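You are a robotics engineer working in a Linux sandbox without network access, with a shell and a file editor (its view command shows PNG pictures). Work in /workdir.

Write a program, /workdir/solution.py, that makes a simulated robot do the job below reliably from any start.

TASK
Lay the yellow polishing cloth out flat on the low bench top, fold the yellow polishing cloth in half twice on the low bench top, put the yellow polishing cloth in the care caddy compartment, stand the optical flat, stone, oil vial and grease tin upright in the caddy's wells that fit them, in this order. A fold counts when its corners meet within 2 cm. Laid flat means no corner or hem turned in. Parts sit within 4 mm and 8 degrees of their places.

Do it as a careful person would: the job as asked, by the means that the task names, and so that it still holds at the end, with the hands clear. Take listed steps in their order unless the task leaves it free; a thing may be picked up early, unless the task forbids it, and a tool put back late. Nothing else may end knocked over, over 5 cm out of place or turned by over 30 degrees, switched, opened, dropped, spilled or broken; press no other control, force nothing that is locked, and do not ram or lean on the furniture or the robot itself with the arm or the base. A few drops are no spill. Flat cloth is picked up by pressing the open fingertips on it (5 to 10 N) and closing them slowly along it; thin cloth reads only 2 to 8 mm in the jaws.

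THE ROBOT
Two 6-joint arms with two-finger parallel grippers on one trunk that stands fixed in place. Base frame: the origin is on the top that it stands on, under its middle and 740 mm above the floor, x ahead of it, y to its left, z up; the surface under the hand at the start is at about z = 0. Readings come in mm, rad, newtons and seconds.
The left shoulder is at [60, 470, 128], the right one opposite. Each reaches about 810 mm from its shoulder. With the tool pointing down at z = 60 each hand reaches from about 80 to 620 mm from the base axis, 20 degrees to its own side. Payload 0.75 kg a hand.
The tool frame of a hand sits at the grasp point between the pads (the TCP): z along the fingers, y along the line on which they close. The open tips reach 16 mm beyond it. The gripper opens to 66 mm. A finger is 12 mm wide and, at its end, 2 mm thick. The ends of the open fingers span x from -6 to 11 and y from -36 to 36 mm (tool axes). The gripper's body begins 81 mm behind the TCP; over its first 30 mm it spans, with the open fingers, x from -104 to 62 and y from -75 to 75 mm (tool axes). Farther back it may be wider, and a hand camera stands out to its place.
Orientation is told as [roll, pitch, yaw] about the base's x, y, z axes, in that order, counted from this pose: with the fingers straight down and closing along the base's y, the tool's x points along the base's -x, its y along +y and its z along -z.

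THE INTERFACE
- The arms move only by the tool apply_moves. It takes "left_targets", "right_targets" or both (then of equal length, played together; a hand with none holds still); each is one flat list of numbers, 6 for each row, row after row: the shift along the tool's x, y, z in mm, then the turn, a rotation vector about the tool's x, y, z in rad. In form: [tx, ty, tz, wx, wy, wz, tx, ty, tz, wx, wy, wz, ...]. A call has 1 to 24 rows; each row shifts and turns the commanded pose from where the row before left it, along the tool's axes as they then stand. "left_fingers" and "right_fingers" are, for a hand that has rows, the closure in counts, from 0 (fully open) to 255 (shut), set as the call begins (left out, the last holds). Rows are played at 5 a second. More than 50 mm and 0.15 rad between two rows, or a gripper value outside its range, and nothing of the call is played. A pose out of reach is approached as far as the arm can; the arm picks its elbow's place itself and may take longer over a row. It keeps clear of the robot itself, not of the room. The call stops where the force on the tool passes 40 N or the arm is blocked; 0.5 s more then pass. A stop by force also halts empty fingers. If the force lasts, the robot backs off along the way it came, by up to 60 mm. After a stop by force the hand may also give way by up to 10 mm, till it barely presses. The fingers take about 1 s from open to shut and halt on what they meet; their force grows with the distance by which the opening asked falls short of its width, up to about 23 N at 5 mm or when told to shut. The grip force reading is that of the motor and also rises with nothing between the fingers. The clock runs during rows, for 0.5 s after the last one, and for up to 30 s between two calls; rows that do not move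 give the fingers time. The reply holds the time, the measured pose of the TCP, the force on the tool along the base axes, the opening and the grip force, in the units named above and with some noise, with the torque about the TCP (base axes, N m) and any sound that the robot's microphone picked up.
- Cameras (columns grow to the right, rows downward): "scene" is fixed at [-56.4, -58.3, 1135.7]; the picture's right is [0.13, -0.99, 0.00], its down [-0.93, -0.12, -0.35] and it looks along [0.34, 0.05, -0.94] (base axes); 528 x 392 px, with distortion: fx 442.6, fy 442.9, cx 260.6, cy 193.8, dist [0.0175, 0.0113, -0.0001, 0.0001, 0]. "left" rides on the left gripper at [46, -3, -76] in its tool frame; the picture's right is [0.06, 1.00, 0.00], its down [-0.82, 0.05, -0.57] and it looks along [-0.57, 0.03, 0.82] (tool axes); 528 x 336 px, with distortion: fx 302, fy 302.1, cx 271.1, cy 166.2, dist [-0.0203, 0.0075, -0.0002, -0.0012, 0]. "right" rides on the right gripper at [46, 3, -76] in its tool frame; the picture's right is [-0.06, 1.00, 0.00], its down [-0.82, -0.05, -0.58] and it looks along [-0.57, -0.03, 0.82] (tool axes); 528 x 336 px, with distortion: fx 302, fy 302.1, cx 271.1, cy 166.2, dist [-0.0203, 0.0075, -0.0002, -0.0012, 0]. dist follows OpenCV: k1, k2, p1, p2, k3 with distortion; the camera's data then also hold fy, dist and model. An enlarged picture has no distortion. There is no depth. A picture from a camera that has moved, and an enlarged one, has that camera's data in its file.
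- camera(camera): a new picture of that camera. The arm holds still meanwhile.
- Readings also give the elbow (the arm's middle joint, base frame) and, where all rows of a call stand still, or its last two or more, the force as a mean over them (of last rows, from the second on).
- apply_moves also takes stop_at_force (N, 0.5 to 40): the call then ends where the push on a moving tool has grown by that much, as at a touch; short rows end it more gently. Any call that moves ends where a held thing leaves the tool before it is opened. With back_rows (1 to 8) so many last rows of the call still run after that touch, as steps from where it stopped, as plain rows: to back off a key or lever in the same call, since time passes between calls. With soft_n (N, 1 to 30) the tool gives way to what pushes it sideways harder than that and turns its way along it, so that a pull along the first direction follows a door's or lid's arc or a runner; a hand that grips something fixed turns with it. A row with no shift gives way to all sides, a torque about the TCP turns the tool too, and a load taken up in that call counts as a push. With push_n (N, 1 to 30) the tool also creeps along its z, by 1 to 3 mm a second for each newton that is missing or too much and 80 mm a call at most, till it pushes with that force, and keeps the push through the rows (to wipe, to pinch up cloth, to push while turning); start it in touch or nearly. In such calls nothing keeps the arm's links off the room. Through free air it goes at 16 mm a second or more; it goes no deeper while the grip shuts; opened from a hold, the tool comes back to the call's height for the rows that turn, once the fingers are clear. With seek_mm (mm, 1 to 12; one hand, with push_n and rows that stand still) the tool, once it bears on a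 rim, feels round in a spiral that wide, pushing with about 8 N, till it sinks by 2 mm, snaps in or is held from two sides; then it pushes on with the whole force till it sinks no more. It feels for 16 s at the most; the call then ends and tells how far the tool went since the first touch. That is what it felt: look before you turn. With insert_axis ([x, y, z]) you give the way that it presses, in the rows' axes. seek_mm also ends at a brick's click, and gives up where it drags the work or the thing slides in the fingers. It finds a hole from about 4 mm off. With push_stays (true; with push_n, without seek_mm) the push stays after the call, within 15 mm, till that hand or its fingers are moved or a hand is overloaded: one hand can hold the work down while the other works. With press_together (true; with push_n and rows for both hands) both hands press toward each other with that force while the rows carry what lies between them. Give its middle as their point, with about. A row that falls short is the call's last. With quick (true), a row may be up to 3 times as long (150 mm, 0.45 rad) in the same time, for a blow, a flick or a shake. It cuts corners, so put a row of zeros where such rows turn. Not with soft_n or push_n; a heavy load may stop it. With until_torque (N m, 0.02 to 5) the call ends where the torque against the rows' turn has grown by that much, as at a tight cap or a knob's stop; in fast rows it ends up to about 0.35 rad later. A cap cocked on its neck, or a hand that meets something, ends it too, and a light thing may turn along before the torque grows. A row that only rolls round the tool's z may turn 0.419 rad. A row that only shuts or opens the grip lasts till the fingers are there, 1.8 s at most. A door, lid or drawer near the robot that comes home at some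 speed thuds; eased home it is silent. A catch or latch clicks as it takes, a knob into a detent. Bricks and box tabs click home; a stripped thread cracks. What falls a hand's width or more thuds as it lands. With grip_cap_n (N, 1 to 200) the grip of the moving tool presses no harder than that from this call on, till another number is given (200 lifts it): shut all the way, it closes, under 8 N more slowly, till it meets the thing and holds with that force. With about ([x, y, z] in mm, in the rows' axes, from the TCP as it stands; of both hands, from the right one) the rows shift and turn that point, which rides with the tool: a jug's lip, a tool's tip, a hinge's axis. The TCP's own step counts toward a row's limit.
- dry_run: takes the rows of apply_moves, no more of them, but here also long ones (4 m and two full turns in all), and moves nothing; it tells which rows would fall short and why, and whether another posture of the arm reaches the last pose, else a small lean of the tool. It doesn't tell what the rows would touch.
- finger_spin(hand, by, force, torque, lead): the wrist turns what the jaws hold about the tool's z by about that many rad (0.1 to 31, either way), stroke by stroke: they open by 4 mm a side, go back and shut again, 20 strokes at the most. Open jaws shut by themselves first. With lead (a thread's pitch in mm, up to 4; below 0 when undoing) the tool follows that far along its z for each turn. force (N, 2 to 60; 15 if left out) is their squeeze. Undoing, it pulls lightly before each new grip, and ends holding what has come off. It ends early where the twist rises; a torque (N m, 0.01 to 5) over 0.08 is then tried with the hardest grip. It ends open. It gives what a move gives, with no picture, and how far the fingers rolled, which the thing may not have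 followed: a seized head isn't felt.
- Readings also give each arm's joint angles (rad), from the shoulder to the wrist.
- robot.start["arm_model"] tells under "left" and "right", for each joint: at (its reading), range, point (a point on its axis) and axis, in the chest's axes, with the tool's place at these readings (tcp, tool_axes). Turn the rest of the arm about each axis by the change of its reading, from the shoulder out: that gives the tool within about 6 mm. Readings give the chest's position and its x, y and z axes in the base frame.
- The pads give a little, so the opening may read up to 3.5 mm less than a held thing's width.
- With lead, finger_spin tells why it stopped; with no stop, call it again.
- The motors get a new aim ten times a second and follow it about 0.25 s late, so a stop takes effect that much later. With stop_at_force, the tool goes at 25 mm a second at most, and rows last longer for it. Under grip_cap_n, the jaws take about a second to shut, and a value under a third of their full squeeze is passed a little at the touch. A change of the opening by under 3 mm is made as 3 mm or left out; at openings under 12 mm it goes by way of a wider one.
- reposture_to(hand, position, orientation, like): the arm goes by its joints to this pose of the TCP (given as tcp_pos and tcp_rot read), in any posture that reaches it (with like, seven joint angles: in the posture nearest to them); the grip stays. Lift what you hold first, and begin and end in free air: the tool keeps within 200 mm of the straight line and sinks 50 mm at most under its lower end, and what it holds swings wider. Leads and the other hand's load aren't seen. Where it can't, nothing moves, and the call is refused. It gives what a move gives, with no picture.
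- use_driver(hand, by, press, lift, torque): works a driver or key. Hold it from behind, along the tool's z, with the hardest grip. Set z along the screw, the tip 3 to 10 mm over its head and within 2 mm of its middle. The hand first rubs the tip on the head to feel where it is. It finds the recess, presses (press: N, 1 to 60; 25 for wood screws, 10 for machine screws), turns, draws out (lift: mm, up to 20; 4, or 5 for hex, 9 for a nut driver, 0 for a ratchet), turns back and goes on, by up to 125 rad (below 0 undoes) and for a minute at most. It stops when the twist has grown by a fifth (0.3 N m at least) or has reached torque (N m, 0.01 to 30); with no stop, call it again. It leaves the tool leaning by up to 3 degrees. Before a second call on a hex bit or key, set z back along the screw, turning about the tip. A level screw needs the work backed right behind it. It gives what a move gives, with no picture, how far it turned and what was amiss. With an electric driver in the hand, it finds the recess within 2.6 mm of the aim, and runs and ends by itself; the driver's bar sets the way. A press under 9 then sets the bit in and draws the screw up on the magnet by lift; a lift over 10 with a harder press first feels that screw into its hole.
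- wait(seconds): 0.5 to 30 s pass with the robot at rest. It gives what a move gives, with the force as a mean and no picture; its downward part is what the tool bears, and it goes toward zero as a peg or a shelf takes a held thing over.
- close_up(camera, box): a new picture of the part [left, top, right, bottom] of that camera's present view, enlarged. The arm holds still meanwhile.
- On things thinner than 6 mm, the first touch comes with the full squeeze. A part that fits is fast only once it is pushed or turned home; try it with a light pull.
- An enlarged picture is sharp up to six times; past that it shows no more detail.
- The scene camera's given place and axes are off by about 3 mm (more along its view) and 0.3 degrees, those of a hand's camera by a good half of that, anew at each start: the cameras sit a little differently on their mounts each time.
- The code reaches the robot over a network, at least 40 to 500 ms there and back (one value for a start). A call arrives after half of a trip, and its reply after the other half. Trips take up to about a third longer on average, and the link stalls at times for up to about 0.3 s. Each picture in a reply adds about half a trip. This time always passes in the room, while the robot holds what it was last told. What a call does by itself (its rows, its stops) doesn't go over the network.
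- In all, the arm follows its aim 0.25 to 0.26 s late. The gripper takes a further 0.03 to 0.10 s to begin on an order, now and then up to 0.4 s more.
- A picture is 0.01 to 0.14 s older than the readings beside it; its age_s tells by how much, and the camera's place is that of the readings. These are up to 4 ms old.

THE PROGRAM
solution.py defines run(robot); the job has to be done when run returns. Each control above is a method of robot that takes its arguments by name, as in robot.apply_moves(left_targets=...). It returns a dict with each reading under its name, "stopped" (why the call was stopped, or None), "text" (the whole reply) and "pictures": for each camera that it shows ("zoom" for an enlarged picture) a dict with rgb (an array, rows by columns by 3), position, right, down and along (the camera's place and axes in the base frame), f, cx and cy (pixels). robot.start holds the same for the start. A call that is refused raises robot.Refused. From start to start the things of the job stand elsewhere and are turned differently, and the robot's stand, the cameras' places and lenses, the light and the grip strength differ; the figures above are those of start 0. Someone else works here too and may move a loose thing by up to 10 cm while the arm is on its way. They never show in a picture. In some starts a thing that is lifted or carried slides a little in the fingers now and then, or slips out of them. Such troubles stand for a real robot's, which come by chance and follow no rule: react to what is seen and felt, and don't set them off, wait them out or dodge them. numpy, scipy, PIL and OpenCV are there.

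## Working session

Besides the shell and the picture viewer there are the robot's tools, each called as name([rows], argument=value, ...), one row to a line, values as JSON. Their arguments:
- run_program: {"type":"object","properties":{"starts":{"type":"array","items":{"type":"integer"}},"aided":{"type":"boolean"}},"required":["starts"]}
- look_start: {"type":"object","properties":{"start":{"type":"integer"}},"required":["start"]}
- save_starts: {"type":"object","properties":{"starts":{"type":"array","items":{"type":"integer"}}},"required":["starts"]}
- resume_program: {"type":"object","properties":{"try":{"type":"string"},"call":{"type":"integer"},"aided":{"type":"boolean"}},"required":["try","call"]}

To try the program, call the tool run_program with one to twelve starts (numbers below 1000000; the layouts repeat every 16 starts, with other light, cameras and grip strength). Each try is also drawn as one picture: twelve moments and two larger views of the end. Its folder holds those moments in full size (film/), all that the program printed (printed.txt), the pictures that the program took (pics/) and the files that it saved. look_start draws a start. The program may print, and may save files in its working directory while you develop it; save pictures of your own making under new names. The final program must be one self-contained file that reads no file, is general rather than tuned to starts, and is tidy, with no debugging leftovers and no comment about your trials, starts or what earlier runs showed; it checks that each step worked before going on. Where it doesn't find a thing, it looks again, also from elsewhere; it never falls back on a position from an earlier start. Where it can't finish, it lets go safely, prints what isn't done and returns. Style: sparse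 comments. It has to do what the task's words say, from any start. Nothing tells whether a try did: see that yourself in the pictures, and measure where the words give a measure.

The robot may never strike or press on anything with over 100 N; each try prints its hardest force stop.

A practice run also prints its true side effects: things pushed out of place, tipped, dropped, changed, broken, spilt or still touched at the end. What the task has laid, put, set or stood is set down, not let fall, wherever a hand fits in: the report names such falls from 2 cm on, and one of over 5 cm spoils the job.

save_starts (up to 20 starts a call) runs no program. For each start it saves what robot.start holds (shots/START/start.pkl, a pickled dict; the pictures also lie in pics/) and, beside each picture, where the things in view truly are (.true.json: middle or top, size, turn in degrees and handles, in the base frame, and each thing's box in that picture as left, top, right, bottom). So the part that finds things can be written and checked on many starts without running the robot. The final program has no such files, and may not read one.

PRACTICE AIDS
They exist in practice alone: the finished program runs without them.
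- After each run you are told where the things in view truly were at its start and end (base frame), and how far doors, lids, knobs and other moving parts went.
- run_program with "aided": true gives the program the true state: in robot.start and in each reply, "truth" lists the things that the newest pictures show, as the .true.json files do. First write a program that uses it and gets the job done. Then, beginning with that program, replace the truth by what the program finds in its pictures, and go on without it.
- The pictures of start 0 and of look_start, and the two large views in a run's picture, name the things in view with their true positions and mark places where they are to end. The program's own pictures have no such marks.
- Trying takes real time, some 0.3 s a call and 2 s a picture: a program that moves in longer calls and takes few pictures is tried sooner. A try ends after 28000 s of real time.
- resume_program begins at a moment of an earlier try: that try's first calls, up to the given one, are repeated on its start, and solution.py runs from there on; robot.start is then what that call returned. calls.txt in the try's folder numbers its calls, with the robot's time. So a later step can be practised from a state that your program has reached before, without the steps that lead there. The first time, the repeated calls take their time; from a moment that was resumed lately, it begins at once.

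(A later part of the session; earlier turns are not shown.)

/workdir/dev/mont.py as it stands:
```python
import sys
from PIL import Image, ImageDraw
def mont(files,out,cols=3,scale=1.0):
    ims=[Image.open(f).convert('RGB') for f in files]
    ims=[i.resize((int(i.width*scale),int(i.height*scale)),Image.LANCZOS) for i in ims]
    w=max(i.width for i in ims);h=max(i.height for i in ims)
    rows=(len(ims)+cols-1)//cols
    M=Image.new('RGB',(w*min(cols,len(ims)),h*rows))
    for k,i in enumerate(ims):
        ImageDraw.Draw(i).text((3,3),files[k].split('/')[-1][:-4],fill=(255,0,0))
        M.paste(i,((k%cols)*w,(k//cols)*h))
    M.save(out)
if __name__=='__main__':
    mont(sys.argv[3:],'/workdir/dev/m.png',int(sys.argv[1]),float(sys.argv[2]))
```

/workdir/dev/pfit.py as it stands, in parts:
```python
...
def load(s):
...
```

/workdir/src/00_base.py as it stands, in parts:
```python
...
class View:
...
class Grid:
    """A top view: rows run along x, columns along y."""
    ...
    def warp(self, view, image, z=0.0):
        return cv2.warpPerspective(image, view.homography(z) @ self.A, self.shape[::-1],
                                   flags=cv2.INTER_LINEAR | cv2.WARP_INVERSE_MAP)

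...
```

```bash
cd /workdir; cat exp/dbg.py; for s in 0 1 3 4 5 6 8 11 12 13 14 15; do echo -n "s$s: "; grep -v area runs/063_start$s/log.txt | awk '/^c[0-9][0-9] \[/{printf "%s ", $(NF-2)} /^ pair.*True/{printf "S "} /^ lift/{printf "L"} /caught/{printf "c%s ", $2} /hand over/{printf "H "} /pinch.* 0\.0\)/{printf "p0 "} /STOP/{printf "STOP "} /smooth/{printf "sm "} /fold bias/{printf "FOLD "}'; echo; done
```

```text
import pickle, time
np.set_printoptions(precision=1, suppress=True, linewidth=200)
_log = open('log.txt', 'a')
def log(*a):
    print(*a, file=_log, flush=True)
def truth(rig):
    return {t['name'].split()[-1]: t for t in rig.state.get('truth', [])}
def dump(name, obj):
    pickle.dump(obj, open(name + '.pkl', 'wb'))
def save(name, view):
    cv2.imwrite(name + '.png', (view.rgb if hasattr(view, 'rgb') else view)[..., ::-1])
def corners(rig):
    return np.array(truth(rig)['cloth']['own_corners'])
def box(c, a, b=None, zs=(0,)):
    b = a if b is None else b
    return np.array([[c[0] + i * a, c[1] + j * b, z] for i in (-1, 1) for j in (-1, 1) for z in zs])
def show(cloth, name):
    rig = cloth.rig; sh = cloth.outline
    g = Grid(sh.mid - 240, sh.mid + 240, 1.0)
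    im = g.warp(sh.view, sh.view.rgb, 2)
    for t in sh.tips():
        c = tuple(g.to_cell(t['at']).astype(int).tolist()); cv2.circle(im, c, 5, (255, 0, 0), 1)
    if truth(rig):
        C = corners(rig)
        for k, c in enumerate(C): cv2.drawMarker(im, tuple(g.to_cell(c).astype(int).tolist()), (0, 0, 255), cv2.MARKER_CROSS, 9, 2)
        log(name, C.astype(int).tolist(), 'sides', np.linalg.norm(C - np.roll(C, -1, 0), axis=1), truth(rig)['cloth']['lies_open'], 'top', truth(rig)['cloth']['top_z'])
    log(name, 'area', round(sh.area), 't', rig.state['time_s'], 'call', rig.calls)
    save(name, im[::-1, ::-1])
    dump(name, (sh.view.__dict__, rig.white, truth(rig)))
_call = Rig.call
def _counted(self, name, **a):
    self.calls = getattr(self, 'calls', 0) + 1
    r = _call(self, name, **a)
    if r.get('stopped'): log('    STOP', self.calls, r['stopped'], [self.width(h) for h in HANDS])
    return r
Rig.call = _counted
def true_left_limit(rig):
    T = truth(rig); b = T['board']
    ys = [apply(flat_pose(*b['centre'][:2], math.radians(b['yaw'])), level(rectangle((0, 0), vec(130, 40))))[:, 1].min()]
    ys += [T[n]['centre'][1] - 38 for n in ('flat', 'stone', 'vial', 'tin') if n in T]
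    return min(170, min(ys) - 15)
_play = Rig.play
def _checked(self, paths, fingers=None, **o):
    s = _play(self, paths, fingers, **o)
    for h, p in paths.items():
        if p[-1] is not None and not s and norm(p[-1][:3, 3] - self.where(h)[:3, 3]) > 30:
            log('SHORT', h, p[-1][:3, 3], self.where(h)[:3, 3], 'call', self.calls, [l for l in self.state['text'].split('\n') if not l.startswith(('left', 'right', 'chest', 'time', 'truth'))][:3])
    return s
Rig.play = _checked
def variant():
    L=eval(open('/workdir/exp/var.txt').read())
    if isinstance(L,dict): return L
    k=int(open('/workdir/exp/count.txt').read()); open('/workdir/exp/count.txt','w').write(str(k+1))
    V={**L[0],**L[k%len(L)]}; log(V); return V
def rect(cloth,name):
    sh=cloth.look(); show(cloth,name)
    r=cv2.minAreaRect(sh.points.astype(np.float32)); log('rect',np.r_[r[0],r[1],r[2]]); return r
def st(rig,name):
    rig.picture('scene'); log('  ',name,corners(rig).astype(int).tolist(),[rig.width(h) for h in HANDS],[tip_of(rig.where(h)).round().astype(int).tolist() for h in HANDS])

def dump_cal(rig):
    dump('cal', ((rig.speckles.map.astype(np.float16), rig.speckles.known), {h: (rig.arm[h].fit, rig.arm[h].doubt) for h in HANDS}, rig.scene.__dict__, rig.mount_error))
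def restore(rig, run):
    c = pickle.load(open('/workdir/runs/%s/cal.pkl' % run, 'rb')); (m, k), fits, scene = c[:3]
    rig.speckles = Speckles([], Grid((0, -560), (680, 600))); rig.speckles.map, rig.speckles.known = m.astype(np.float32), k
    for h in HANDS: rig.arm[h].fit, rig.arm[h].doubt = fits[h]
    rig.scene.__dict__.update(scene); rig.white = rig.scene.white = white_of(rig.scene)
    if len(c) > 3: rig.mount_error = c[3]
    else:
        for h,x in (('left',vec(1.0,2.0,0.4)),('right',vec(-0.3,-0.6,-0.6))):
            rig.mount_error[h]=x; rig.arm[h].fit[12:15]+=x/1.5

_n = [0]
def dbg_low(view, rays):
    im = view.rgb.copy()
    for r in rays: cv2.circle(im, tuple(view.project(r[1]).astype(int).tolist()), 5, (255, 0, 0), 1)
    _n[0] += 1; save('low%02d' % _n[0], im[::-1, ::-1])

def dbg_zoom(rig, name, mid, half):
    v = rig.zoom(level(vec(*mid) + rectangle((0, 0), half))); save(name, v); dump(name, (v.__dict__, rig.white, truth(rig)))
s0: 0.24 Lc1.8 0.4 Lc2.0 0.47 S 0.75 S 1.0 FOLD 0.26 S STOP 0.22 Lc1.8 0.47 S 0.85 S 0.87 S 0.82 S STOP 0.39 S 
s1: 0.21 Lc3.5 0.57 S 0.97 sm 0.97 S 0.94 S 0.96 sm 0.98 FOLD 0.27 Lc2.4 H c2.4 H c1.8 H c1.8 0.42 Lc1.8 
s3: 0.24 Lc1.4 0.38 S STOP 0.27 Lc1.7 0.41 Lc2.4 0.46 S 0.66 S 0.66 S 0.63 S 0.82 S STOP 0.25 Lc1.9 H c2.2 0.46 Lc1.4 0.45 Lc5.0 
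s4: 0.22 Lc1.4 H c1.7 0.52 S 0.99 sm 0.99 S 0.97 sm 0.99 FOLD 0.28 Lc1.8 H c1.4 0.46 Lc1.7 H c1.6 0.37 S 0.47 S 0.46 S 
s5: 0.21 Lc1.6 H c1.6 0.39 Lc2.4 0.44 Lc2.2 0.39 S 0.61 S 0.89 S 0.98 S 0.94 S 0.93 S 0.89 S 0.92 S 
s6: 0.21 Lc2.0 H c1.7 0.43 S p0 0.45 Lc2.3 H c1.4 0.29 Lc2.0 H c1.7 0.46 S 0.97 S 0.97 sm 0.98 S 0.96 sm 0.99 FOLD 
s8: 0.21 Lc1.4 0.6 S 0.98 S 0.99 FOLD 0.27 S 0.27 S 0.27 Lc1.8 H c1.8 0.55 S 0.88 S 0.98 S 0.98 sm 0.99 FOLD 0.26 Lc1.8 H c1.4 
s11: 0.21 Lc6.5 H c1.5 0.45 Lc2.7 0.33 Lc4.4 H c1.7 0.43 Lc3.6 0.46 S 0.89 S 0.95 S 0.98 sm 0.99 S 0.99 sm 0.98 S 0.97 sm 
s12: 0.22 Lc2.3 H c2.9 H c2.3 H c1.5 0.44 S p0 0.47 S 0.47 S p0 0.5 S 0.44 Lc0.2 c2.3 0.33 S 0.97 sm 0.97 S p0 0.97 S 0.98 sm 0.99 FOLD 0.27 Lc1.5 H c1.3 
s13: 0.22 Lc2.4 H c5.2 H c1.8 H c2.5 H c2.3 H 
s14: 0.21 Lc1.6 0.37 S 0.96 sm 0.96 S 0.96 S 0.97 S 0.95 sm 0.98 S 0.98 S 0.96 S 0.88 S p0 0.88 S 0.97 sm 0.98 S 
s15: 0.22 Lc2.5 H c0.3 c6.6 0.46 S p0 0.46 S 0.45 S 0.43 S 0.45 S 0.65 S 0.41 Lp0 0.42 S p0 0.41 Lc0.0 c2.0 H c6.9 0.4 Lc2.5 H c8.4 H 
```

```bash
cd /workdir; for s in 0 1 4 6 8 12; do echo "== $s"; grep -A8 "fold bias" runs/063_start$s/log.txt | grep -v area | grep -v "^--" | cut -c1-230 | egrep "fold bias|laid|rolled|^f[0-9]|pinch|left " | head -14; done
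```

```text
== 0
 fold bias -0.2
  pinch [('left', array([-1. , -1.7, -0.7]), 3.0), ('right', array([-0.7, -0.3, -0.6]), 3.2)]
   laid [[367, 117, 1], [371, -199, 1], [380, -200, 3], [381, 115, 5]] [2.8, 2.8] [[238, 97, 8], [237, -189, 10]]
   left [[370, 115, 1], [371, -199, 1], [379, -200, 3], [384, 113, 6]] [35.8, 2.8] [[201, 718, 229], [237, -189, 10]]
   rolled [[366, 122, 1], [376, 109, 8], [370, 125, 4], [376, 123, 3]] [35.8, 2.8] [[201, 718, 231], [234, 103, 14]]
f05 [[367, 122, 1], [376, 108, 8], [370, 125, 5], [376, 123, 2]] sides [18.1 18.3  7.   9.1] 0.26 top 25.0
== 1
 fold bias 1.7
  pinch [('left', array([-0.4, -0.1, -0.2]), 2.8), ('right', array([-1.2,  0.9, -1.1]), 3.1)]
   laid [[375, 101, 1], [378, -215, 1], [367, -209, 1], [363, 103, 4]] [2.8, 2.8] [[237, 96, 8], [238, -188, 10]]
   left [[375, 101, 1], [377, -215, 1], [367, -209, 1], [365, 102, 3]] [35.7, 2.8] [[200, 717, 230], [238, -188, 11]]
   rolled [[367, 117, 1], [370, 99, 2], [370, 90, 11], [355, 119, 1]] [35.7, 2.8] [[201, 718, 233], [235, 101, 14]]
f07 [[367, 117, 1], [370, 98, 2], [370, 90, 10], [355, 119, 1]] sides [19.3 11.3 33.9 12.2] 0.27 top 25.0
== 4
 fold bias -4.9
  pinch [('left', array([-3. , -1. , -1.5]), 2.8), ('right', array([-0.1,  2.6,  0.3]), 5.9)]
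   laid [[352, -209, 1], [354, -212, 1], [363, 103, 1], [360, 105, 1]] [2.8, 2.8] [[238, 98, 7], [240, -188, 12]]
   left [[352, -209, 1], [353, -212, 1], [363, 103, 1], [360, 105, 1]] [35.8, 2.8] [[203, 718, 234], [239, -189, 12]]
   rolled [[355, 99, 32], [360, 108, 23], [336, 140, 3], [325, 138, 1]] [35.8, 2.8] [[202, 717, 235], [232, 99, 11]]
f06 [[356, 99, 32], [362, 108, 23], [336, 140, 2], [325, 138, 1]] sides [14.1 46.3 11.2 58.7] 0.28 top 32.0
== 6
 fold bias 2.4
  pinch [('left', array([-3.5, -1.8, -1.2]), 2.6), ('right', array([-1.7,  1.1, -1.4]), 2.6)]
   laid [[374, 78, 4], [344, -206, 1], [358, -250, 6], [382, 62, 10]] [2.6, 2.6] [[234, 56, 7], [236, -226, 13]]
   left [[374, 78, 4], [344, -206, 1], [358, -251, 6], [382, 62, 10]] [35.7, 2.6] [[200, 716, 231], [235, -227, 13]]
   rolled [[372, 81, 2], [352, 63, 26], [357, 106, 1], [379, 67, 8]] [35.7, 2.9] [[200, 717, 233], [232, 64, 6]]
f10 [[373, 80, 3], [352, 62, 26], [357, 106, 1], [379, 66, 8]] sides [36.  50.9 46.2 16. ] 0.27 top 26.0
== 8
 fold bias -4.9
  pinch [('left', array([-3.2, -0. , -1.5]), 3.5), ('right', array([ 1. , -0.5, -1.2]), 2.8)]
   laid [[374, -208, 1], [330, 97, 1], [293, 116, 1], [342, -183, 1]] [2.1, 2.8] [[236, 97, 7], [238, -186, 10]]
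   left [[374, -208, 1], [331, 97, 1], [296, 117, 1], [341, -182, 1]] [36.0, 2.8] [[201, 718, 230], [238, -187, 10]]
   rolled [[351, 149, 1], [307, 122, 1], [275, 133, 1], [359, 109, 25]] [36.0, 2.4] [[201, 718, 232], [233, 97, 9]]
f04 [[352, 149, 1], [308, 122, 1], [275, 134, 1], [360, 108, 25]] sides [51.6 35.1 92.1 48.2] 0.27 top 25.0
 fold bias 1.3
  pinch [('left', array([-1.2,  1.5, -1.5]), 2.8), ('right', array([-1.1, -0.2, -0.9]), 2.8)]
   laid [[379, -197, 2], [368, -199, 1], [369, 117, 1], [375, 117, 1]] [2.8, 2.4] [[235, 99, 9], [237, -188, 10]]
   left [[378, -197, 2], [368, -199, 1], [369, 117, 1], [375, 117, 1]] [35.7, 2.4] [[200, 719, 232], [237, -188, 10]]
   rolled [[355, 136, 6], [368, 118, 8], [364, 126, 1], [369, 126, 3]] [35.7, 2.4] [[200, 718, 234], [233, 100, 13]]
f12 [[356, 136, 6], [368, 118, 8], [364, 126, 1], [369, 126, 3]] sides [21.7 11.4  5.4 16.7] 0.26 top 25.0
== 12
 fold bias -2.8
  pinch [('left', array([ 0.3, -0.6, -1.3]), 3.2), ('right', array([-1.6,  1.8, -1.9]), 3.0)]
   laid [[371, -210, 4], [380, 106, 7], [370, 120, 1], [374, -195, 1]] [3.0, 3.0] [[239, 96, 7], [238, -184, 10]]
   left [[370, -211, 4], [380, 105, 7], [370, 120, 1], [374, -195, 1]] [35.9, 3.0] [[202, 719, 233], [238, -185, 11]]
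   rolled [[360, 134, 1], [379, 107, 5], [369, 121, 1], [377, 105, 7]] [35.9, 2.9] [[202, 718, 234], [236, 97, 13]]
f12 [[360, 134, 1], [379, 107, 6], [369, 121, 1], [376, 105, 7]] sides [33.4 17.9 18.5 33.7] 0.27 top 30.0
```

```bash
cd /workdir; python3 dev/mont.py 7 0.55 runs/063_start*/f*.png; ls runs/063_start*/f*.png
```

```text
runs/063_start0/f05.png
runs/063_start0/film.png
runs/063_start1/f07.png
runs/063_start1/film.png
runs/063_start11/film.png
runs/063_start12/f12.png
runs/063_start12/film.png
runs/063_start13/film.png
runs/063_start14/film.png
runs/063_start15/film.png
runs/063_start3/film.png
runs/063_start4/f06.png
runs/063_start4/film.png
runs/063_start5/film.png
runs/063_start6/f10.png
runs/063_start6/film.png
runs/063_start8/f04.png
runs/063_start8/f12.png
runs/063_start8/film.png
```

```bash
cd /workdir; python3 dev/mont.py 7 0.5 runs/063_start14/c0[2-9].png runs/063_start14/c1[0-5].png runs/063_start11/c0[5-9].png runs/063_start11/c1[01].png runs/063_start5/c0[5-9].png runs/063_start5/c1[01].png; grep quad runs/063_start14/log.txt | cut -c1-90; echo; grep quad runs/063_start11/log.txt | tail -7| cut -c1-90
```

```text
   quad [259.  150.6 133.4 106.6] [24.4 18.7  3.4 12.4]
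   quad [148.8 257.5 182.7 257.5] [50.3  2.6 21.4 24.8]
   quad [313.  304.9 304.7 298.7] [2.2 4.2 2.4 7.1]
   quad [313.  309.2 301.  300.7] [2.5 4.  1.6 5.5]
   quad [295.6 309.5 316.6 312.1] [40.4  3.6  1.5  7.8]
   quad [305.6 310.2 312.8 309.3] [40.8  3.9  4.7  8.9]
   quad [312.2 295.8 313.1 298.6] [5.1 4.5 6.3 4.6]
   quad [311.5 312.1 305.7 312.7] [6.5 3.9 2.6 2.8]
   quad [317.5 314.9 299.1 307.1] [ 3.4  3.9 17.1  6.9]
   quad [298.1 317.4 316.4 296.8] [16.9  7.1 18.2  6.7]
   quad [276.1 315.5 268.7 303.8] [ 6.5  5.5 18.   3.5]
   quad [268.1 313.3 275.9 307.1] [ 7.2  6.1 18.2  1.9]
   quad [305.8 307.9 310.7 314.2] [ 8.7  4.  11.1  5.6]
   quad [306.5 307.1 313.  312.9] [8.4 3.9 9.2 6.4]

   quad [311.1 300.6 310.3 276.1] [ 2.  48.6 13.5  0.5]
   quad [315.7 302.8 308.3 312.4] [ 0.3  9.3 52.  11.7]
   quad [315.  310.2 312.3 311.3] [ 3.1  4.   8.9 11.3]
   quad [314.3 311.3 312.3 311.2] [ 2.5  4.3  9.6 12.1]
   quad [313.8 306.4 315.5 303.6] [ 8.8  7.8 11.6 11.4]
   quad [313.6 311.6 313.4 309.8] [ 1.2  4.9 11.6 11.5]
   quad [314.4 311.5 314.5 301. ] [ 0.6  5.6 11.8 11.4]
```

View /workdir/dev/m.png

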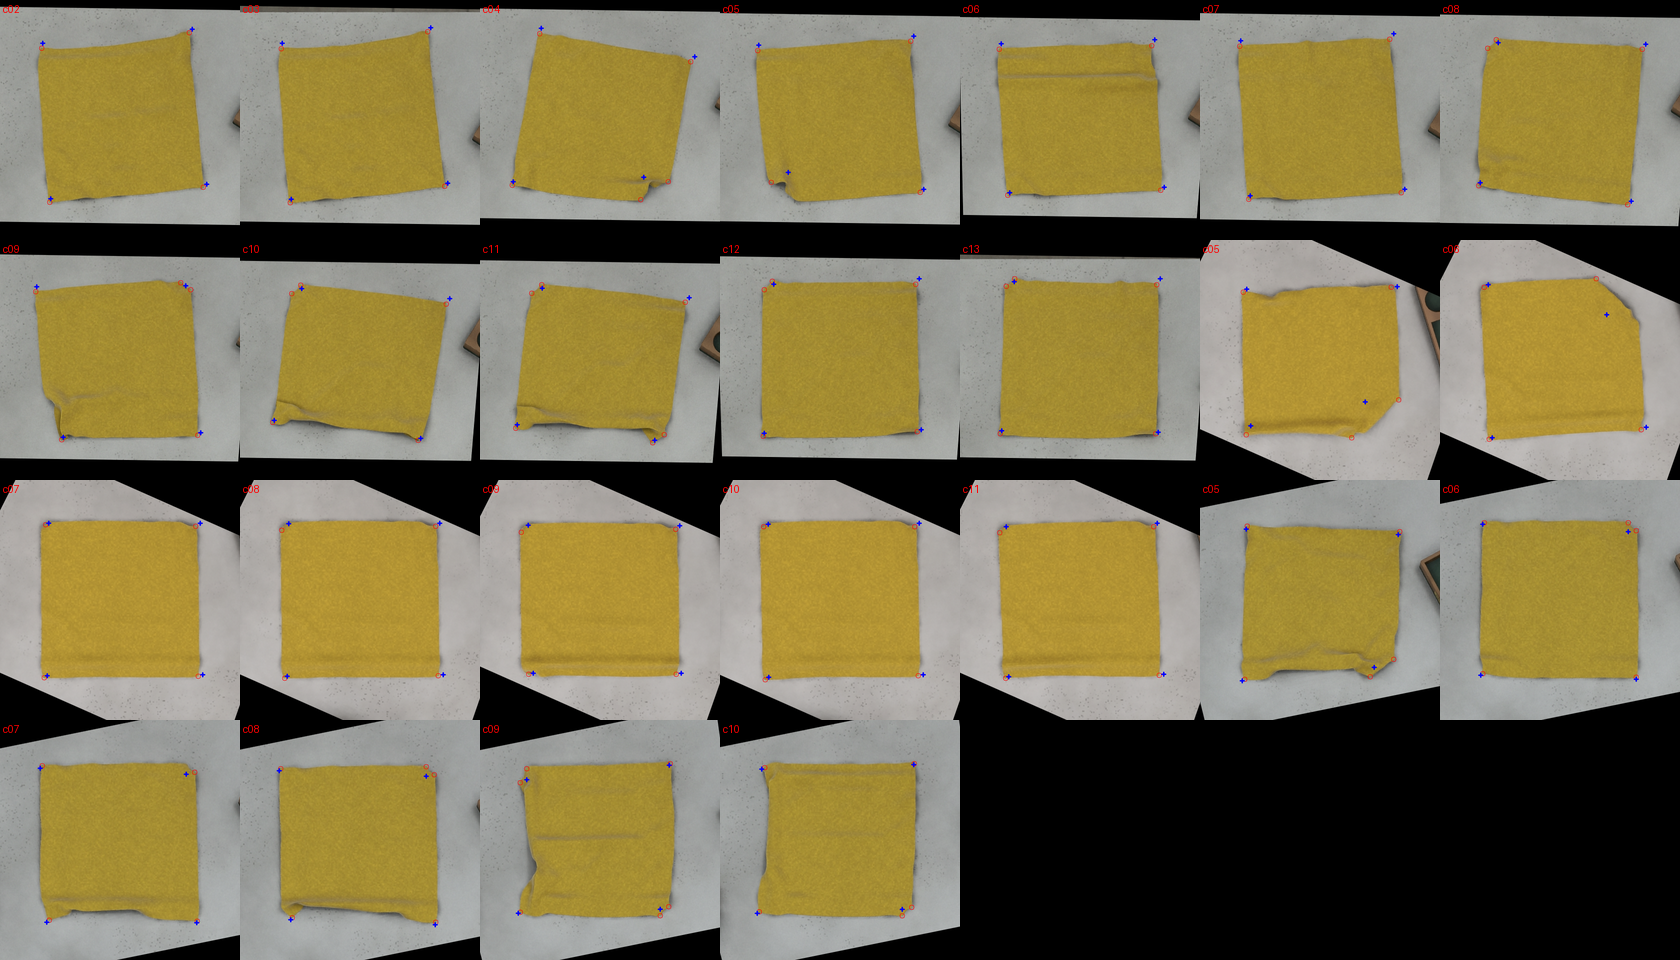

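```bash
cd /workdir; grep -E "^c(0[5-9]|1[01]) \[" runs/063_start11/log.txt | cut -c1-170; grep -E "^c(0[7-9]|1[0-3]) \[" runs/063_start14/log.txt | cut -c1-170; cat dev/lib.py; python3 - <<'E'
import pickle
d=pickle.load(open('runs/063_start11/c10.pkl','rb'))
print(d[2]['cloth'])
E
```

```text
c05 [[485, -236, 17], [480, 65, 1], [206, 57, 1], [254, -172, 1]] sides [301.5 274.1 234.  240.2] 0.89 top 17.0
c06 [[484, 101, 17], [178, 93, 1], [199, -215, 7], [424, -136, 1]] sides [306.5 308.8 238.5 245. ] 0.95 top 17.0
c07 [[480, 100, 17], [175, 103, 2], [177, -208, 1], [480, -203, 15]] sides [305.4 311.  303.4 303. ] 0.98 top 17.0
c08 [[444, 101, 17], [139, 104, 2], [142, -208, 1], [445, -201, 15]] sides [305.4 312.  303.4 302. ] 0.99 top 17.0
c09 [[479, 106, 17], [183, 96, 1], [183, -200, 1], [478, -197, 17]] sides [296.6 296.  295.4 303. ] 0.99 top 17.0
c10 [[447, 109, 17], [141, 108, 6], [146, -201, 1], [449, -193, 18]] sides [306.2 309.1 303.6 302. ] 0.98 top 18.0
c11 [[472, 101, 17], [172, 96, 5], [177, -214, 1], [479, -201, 18]] sides [300.3 310.1 302.8 302.1] 0.97 top 18.0
c07 [[542, 104, 1], [556, -202, 1], [245, -224, 1], [232, 85, 1]] sides [306.3 311.8 309.3 310.6] 0.98 top 10.0
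c08 [[496, -220, 2], [182, -191, 1], [219, 111, 5], [499, 75, 1]] sides [315.3 304.3 282.3 295. ] 0.98 top 16.0
c09 [[186, -200, 1], [177, 75, 1], [478, 128, 2], [480, -170, 1]] sides [275.1 305.6 298.  295.5] 0.96 top 23.0
c10 [[460, -244, 1], [180, -186, 1], [216, 107, 5], [480, 52, 1]] sides [285.9 295.2 269.7 296.7] 0.88 top 25.0
c11 [[466, -250, 1], [181, -181, 2], [212, 94, 1], [485, 44, 1]] sides [293.2 276.7 277.5 294.6] 0.88 top 24.0
c12 [[545, -182, 1], [243, -186, 11], [236, 128, 6], [534, 109, 1]] sides [302.2 314.1 298.6 291.2] 0.97 top 13.0
c13 [[578, -187, 1], [271, -183, 11], [274, 130, 6], [572, 105, 1]] sides [307.2 313.1 299.1 292.1] 0.98 top 11.0
import glob,pickle,sys,os
src=''.join(open(p).read() for p in sorted(glob.glob('/workdir/src/*.py')))
def log(*a): pass
exec(compile(src,'src','exec'))
np.set_printoptions(precision=2, suppress=True, linewidth=200)
def mkview(d):
    v=View.__new__(View); v.__dict__.update(d); return v
def sheet(ims,c,out='/workdir/dev/m.png',scale=1.0):
    ims=[cv2.resize(i,None,fx=scale,fy=scale,interpolation=cv2.INTER_AREA) if scale!=1 else i for i in ims]
    h=max(i.shape[0] for i in ims);w=max(i.shape[1] for i in ims)
    M=np.zeros((h*((len(ims)+c-1)//c),w*min(c,len(ims)),3),np.uint8)
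    for k,i in enumerate(ims): M[k//c*h:k//c*h+i.shape[0],k%c*w:k%c*w+i.shape[1]]=i
    cv2.imwrite(out,M[...,::-1])
def text(im,s,at=(3,14),col=(255,0,0),size=0.45):
    cv2.putText(im,str(s),tuple(int(a) for a in at),cv2.FONT_HERSHEY_SIMPLEX,size,col,1,cv2.LINE_AA)
{'name': 'yellow polishing cloth', 'centre': [299.0, -43.0, 2.0], 'corners': [[141.0, 108.0, 6.0], [146.0, -201.0, 1.0], [449.0, -193.0, 18.0], [447.0, 109.0, 17.0]], 'top_z': 18.0, 'own_corners': [[447.0, 109.0, 17.0], [141.0, 108.0, 6.0], [146.0, -201.0, 1.0], [449.0, -193.0, 18.0]], 'lies_open': 0.98}
```

```bash
cd /workdir; cat > dev/corn.py <<'E'
import sys,pickle,cv2,numpy as np
sys.path.insert(0,'dev')
from lib import *
rows=[]
for f in sys.argv[1:]:
    d,w,T=pickle.load(open(f,'rb')); v=View.__new__(View); v.__dict__.update(d)
    row=[]
    for c in T['cloth']['own_corners']:
        g=Grid(np.array(c[:2])-40,np.array(c[:2])+40,0.33)
        im=g.warp(v,v.rgb,2)[:240,:240]; row.append(im[::-1,::-1])
    rows.append(np.hstack(row))
im=np.vstack(rows)
cv2.imwrite('dev/m.png',im[...,::-1])
E
python3 dev/corn.py runs/063_start11/c10.pkl runs/063_start14/c13.pkl runs/063_start5/c07.pkl
```

```text
(no output)
```

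View /workdir/dev/m.png

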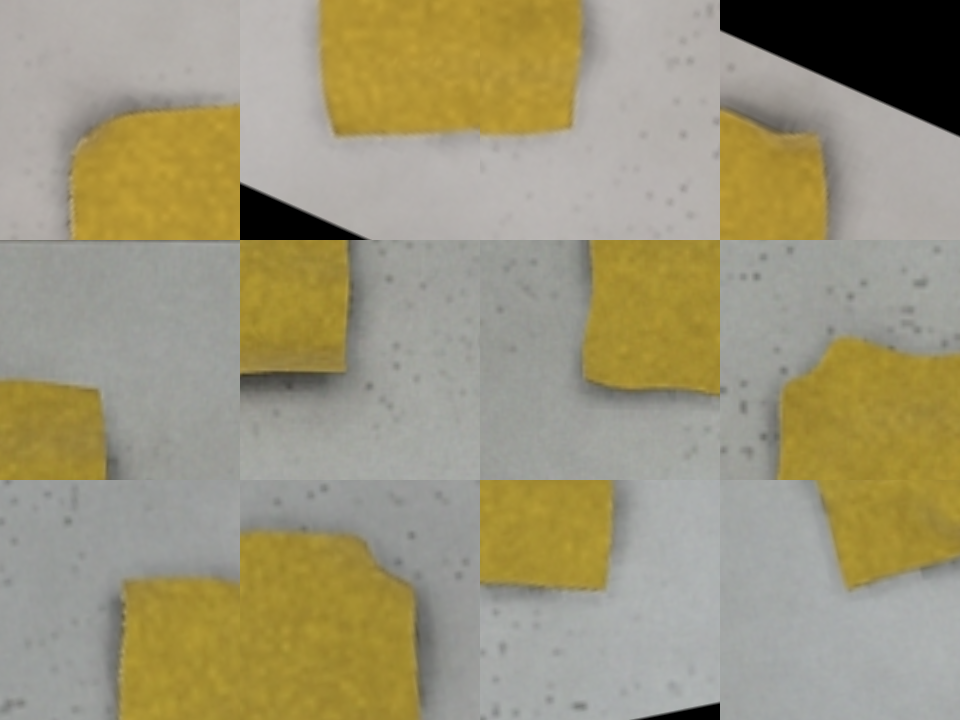

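```bash
cd /workdir; cat exp/e45.py; cut -c1-200 runs/061_start9/log.txt | head -40; echo; cut -c1-200 runs/062_start9/log.txt | head -40; ls runs/062_start9 runs/061_start9
```

```text
def run(robot):
    RUN = '060_start9'
    rig = Rig(robot); restore(rig, RUN); bench = Bench(rig)
    home, bench.caddy, bench.board, bench.parts, y = pickle.load(open('/workdir/runs/%s/bench.pkl' % RUN, 'rb'))
    cloth = Cloth(bench); V = variant()
    arm = rig.arm['right']; mid = vec(FOLD_X, y + 1, 12)
    radius = norm((tip_of(rig.where("right")) - mid)[:2])
    def P(a, rise, slack, lean=0.0):
        a, rise = math.radians(a) - math.pi / 2, math.radians(rise)
        return stretch_to(arm, mid + (radius - slack) * (math.cos(rise) * heading(a) + math.sin(rise) * UP), leaning(a, lean))
    def say(n):
        rig.picture('scene'); C = corners(rig); A = tip_of(rig.where('right'))
        log(n, C.astype(int).tolist(), A, 'outer', round(norm(C[2] - A)), 'inner', round(norm(C[3] - A)), 'max', round(max(norm((a - b)[:2]) for a in C for b in C)))
    for group in V['arc']:
        if group == 'pin':
            C = corners(rig); p = at(C[:2].mean(0) + (-8, -7, 0) - (3, 3, 0), 0)
            T = tip_pose(p, leaning(0.0, -0.3))
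            rig.travel({'left': shifted(T, (40, 40, 50))}, 150, fingers={'left': 0})
            rig.lower({'left': T}, (20, 8))
            rig.play({'left': [None] * 5}, push_n=6, insert_axis=(-T[2, :3]).tolist())
            log('pin', tip_of(rig.where('left')) - p); save('pin', rig.picture('left').rgb[::-1, ::-1])
        else:
            rig.follow({'right': [P(*r) for r in group]}, 15); say(group[-1])
    if 'pin' in V['arc']:
        rig.follow({'left': [cloth.nudged('left', vec(3, 3, 26)), cloth.nudged('left', vec(40, 40, 80))]}, 15); rig.park('left')
    cloth.let_go(['right'], 26); say('free')
    cloth.look(4); show(cloth, 'f')
[234. -44.  12.] 143.8108317749058
start [[383, 102, 8], [378, 109, 1], [379, -206, 1], [364, -210, 5]] [ 235.7 -187.8   10.3] outer 145 inner 130 3.0 [ 0. -0. -1.]
(25, 10, 5) [[384, 102, 8], [378, 109, 1], [380, -206, 1], [364, -210, 6]] [ 288.8 -167.9   39.8] outer 106 inner 93 3.0 [ 0.  0. -1.]
(67, 15, 8) [[384, 102, 8], [378, 109, 1], [381, -205, 1], [371, -194, 16]] [356.8 -97.1  45.6] outer 119 inner 102 3.0 [-0. -0. -1.]
(105, 22, 7) [[383, 102, 8], [378, 109, 1], [436, -101, 3], [427, -59, 1]] [355.9 -10.   63.2] outer 135 inner 106 3.0 [ 0. -0. -1.]
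(135, 31, 3) [[383, 102, 8], [378, 109, 1], [430, 10, 2], [400, 42, 1]] [317.9  39.9  77.8] outer 139 inner 112 3.0 [ 0.1  0.1 -1. ]
(150, 32, 1) [[383, 103, 8], [377, 109, 1], [411, 58, 2], [380, 80, 6]] [295.5  61.2  77.3] outer 138 inner 112 3.0 [ 0.1  0.1 -1. ]
(163, 31, 0) [[382, 104, 7], [376, 111, 1], [385, 98, 8], [339, 115, 4]] [270.1  73.2  84.6] outer 140 inner 114 3.0 [ 0.1  0.2 -1. ]
(170, 22, 0) [[381, 105, 6], [376, 112, 1], [371, 123, 6], [328, 132, 1]] [259.   88.8  81.4] outer 139 inner 114 3.0 [ 0.1  0.2 -1. ]
(176, 12, 0) [[381, 105, 6], [376, 112, 1], [370, 124, 5], [328, 133, 1]] [244.6  94.5  42. ] outer 134 inner 101 3.0 [-0.   0.2 -1. ]
(180, 0, 0) [[381, 106, 6], [376, 112, 1], [370, 126, 4], [329, 135, 1]] [234.  100.8  14.5] outer 139 inner 102 3.0 [-0.1  0.2 -1. ]

(150, 31, 1, 0.3) [[383, 103, 8], [378, 109, 1], [412, 61, 2], [383, 83, 6]] [293.3  61.5  73.8] outer 139 inner 114 max 59
(160, 4, 0, 0.35) [[383, 106, 5], [376, 112, 1], [412, 90, 1], [385, 106, 7]] [286.1  93.   40.6] outer 132 inner 105 max 42
pin [ 1.1 -2.5  1.2]
(170, 0, 0, 0.3) [[384, 105, 1], [377, 110, 0], [413, 89, 4], [385, 105, 1]] [263.7  95.3  11.9] outer 150 inner 122 max 42
(180, -1, 0, 0.25) [[381, 102, 1], [374, 107, 0], [388, 91, 3], [382, 102, 1]] [247.9  96.4   8.4] outer 140 inner 134 max 21
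(186, -1, 0, 0.25) [[374, 95, 1], [368, 100, 0], [377, 83, 3], [376, 95, 1]] [236.7  95.3   4.7] outer 141 inner 139 max 19
free [[341, 124, 4], [335, 128, 1], [347, 130, 7], [337, 128, 4]] [198.1 101.2  61.5] outer 161 inner 153 max 12
f [[341, 124, 4], [335, 128, 1], [347, 130, 7], [337, 128, 4]] sides [ 7.8 13.6 10.6  5.7] 0.26 top 24.0
f area 24739 t 538.5 call 29
runs/061_start9:
calls.txt
film
film.png
log.txt
pics
printed.txt
side3.png
side4.png
side5.png
side6.png
side8.png
solution.py

runs/062_start9:
calls.txt
f.pkl
f.png
film
film.png
log.txt
pics
pin.png
printed.txt
solution.py
```

```bash
cd /workdir; for s in 0 1 4 6 8 12; do echo "== $s"; grep -B3 -A3 "fold bias" runs/063_start$s/log.txt | grep -v area | grep -v "^--" | grep -v pinch| cut -c1-150 ; done; ls runs/063_start*/strip*.png
```

```text
== 0
c04 [[183, 116, 3], [170, -194, 1], [487, -202, 1], [495, 110, 2]] sides [310.3 317.1 312.1 312.1] 1.0 top 8.0
   quad [313.5 310.1 313.2 315.9] [3.8 0.5 2.5 3.8]
 fold bias -0.2
   hung [[406, 116, 42], [412, -198, 39], [422, -197, 38], [423, 116, 42]] [2.8, 2.8] [[409, 98, 182], [409, -189, 180]]
   laid [[367, 117, 1], [371, -199, 1], [380, -200, 3], [381, 115, 5]] [2.8, 2.8] [[238, 97, 8], [237, -189, 10]]
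== 1
c06 [[539, 108, 1], [544, -202, 2], [236, -204, 7], [229, 109, 1]] sides [310.  308.  313.1 310. ] 0.98 top 11.0
   quad [312.  311.4 309.1 310.4] [6.4 5.8 3.  2.8]
 fold bias 1.7
   hung [[408, 104, 44], [409, -212, 39], [398, -207, 45], [407, 104, 49]] [2.8, 2.8] [[409, 98, 184], [407, -186, 180]]
   laid [[375, 101, 1], [378, -215, 1], [367, -209, 1], [363, 103, 4]] [2.8, 2.8] [[237, 96, 8], [238, -188, 10]]
== 4
c05 [[230, -197, 9], [544, -198, 1], [549, 108, 2], [236, 117, 10]] sides [314.1 306.  313.2 314.1] 0.99 top 10.0
   quad [313.5 312.  306.  312.3] [5.3 3.8 4.6 2.6]
 fold bias -4.9
   hung [[394, -198, 57], [407, -206, 35], [411, 106, 29], [396, 109, 61]] [2.8, 2.8] [[409, 98, 184], [408, -188, 180]]
   laid [[352, -209, 1], [354, -212, 1], [363, 103, 1], [360, 105, 1]] [2.8, 2.8] [[238, 98, 7], [240, -188, 12]]
== 6
c09 [[169, 91, 7], [139, -218, 7], [451, -255, 2], [480, 56, 8]] sides [310.5 314.2 312.4 313. ] 0.99 top 9.0
   quad [310.7 308.4 309.4 310.5] [2.5 1.  1.1 1.8]
 fold bias 2.4
   hung [[409, 84, 43], [391, -226, 41], [413, -243, 58], [428, 66, 43]] [2.6, 2.6] [[409, 60, 182], [409, -223, 176]]
   laid [[374, 78, 4], [344, -206, 1], [358, -250, 6], [382, 62, 10]] [2.6, 2.6] [[234, 56, 7], [236, -226, 13]]
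== 8
c03 [[509, -202, 1], [509, 110, 1], [193, 114, 2], [201, -193, 13]] sides [312.  316.  307.3 308.4] 0.99 top 13.0
   quad [308.7 310.4 317.2 308.4] [0.8 5.2 3.3 5.2]
 fold bias -4.9
   hung [[417, -206, 43], [411, 109, 28], [396, 128, 62], [393, -181, 45]] [2.4, 2.4] [[408, 101, 185], [406, -188, 180]]
   laid [[374, -208, 1], [330, 97, 1], [293, 116, 1], [342, -183, 1]] [2.1, 2.8] [[236, 97, 7], [238, -186, 10]]
c11 [[446, -199, 1], [131, -196, 3], [138, 118, 1], [448, 112, 1]] sides [315.  314.1 310.1 311. ] 0.99 top 8.0
   quad [316.1 313.1 309.6 315.4] [2.5 3.2 5.9 2.9]
 fold bias 1.3
   hung [[422, -196, 39], [411, -197, 39], [412, 118, 43], [414, 115, 47]] [2.8, 2.4] [[409, 99, 182], [408, -190, 178]]
   laid [[379, -197, 2], [368, -199, 1], [369, 117, 1], [375, 117, 1]] [2.8, 2.4] [[235, 99, 9], [237, -188, 10]]
== 12
c11 [[544, -193, 5], [544, 113, 3], [234, 127, 3], [230, -184, 3]] sides [306.  310.3 311.  314.1] 0.99 top 11.0
   quad [311.7 307.5 309.5 309.9] [3.7 2.  3.4 2. ]
 fold bias -2.8
   hung [[413, -211, 56], [415, 105, 44], [399, 119, 46], [407, -193, 41]] [2.9, 2.9] [[408, 94, 183], [408, -186, 180]]
   laid [[371, -210, 4], [380, 106, 7], [370, 120, 1], [374, -195, 1]] [3.0, 3.0] [[239, 96, 7], [238, -184, 10]]
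runs/063_start0/strip199.png
runs/063_start1/strip235.png
runs/063_start12/strip395.png
runs/063_start4/strip221.png
runs/063_start6/strip386.png
runs/063_start8/strip176.png
runs/063_start8/strip363.png
```

```bash
cd /workdir; python3 dev/mont.py 4 0.75 runs/063_start*/strip*.png
```

```text
(no output)
```

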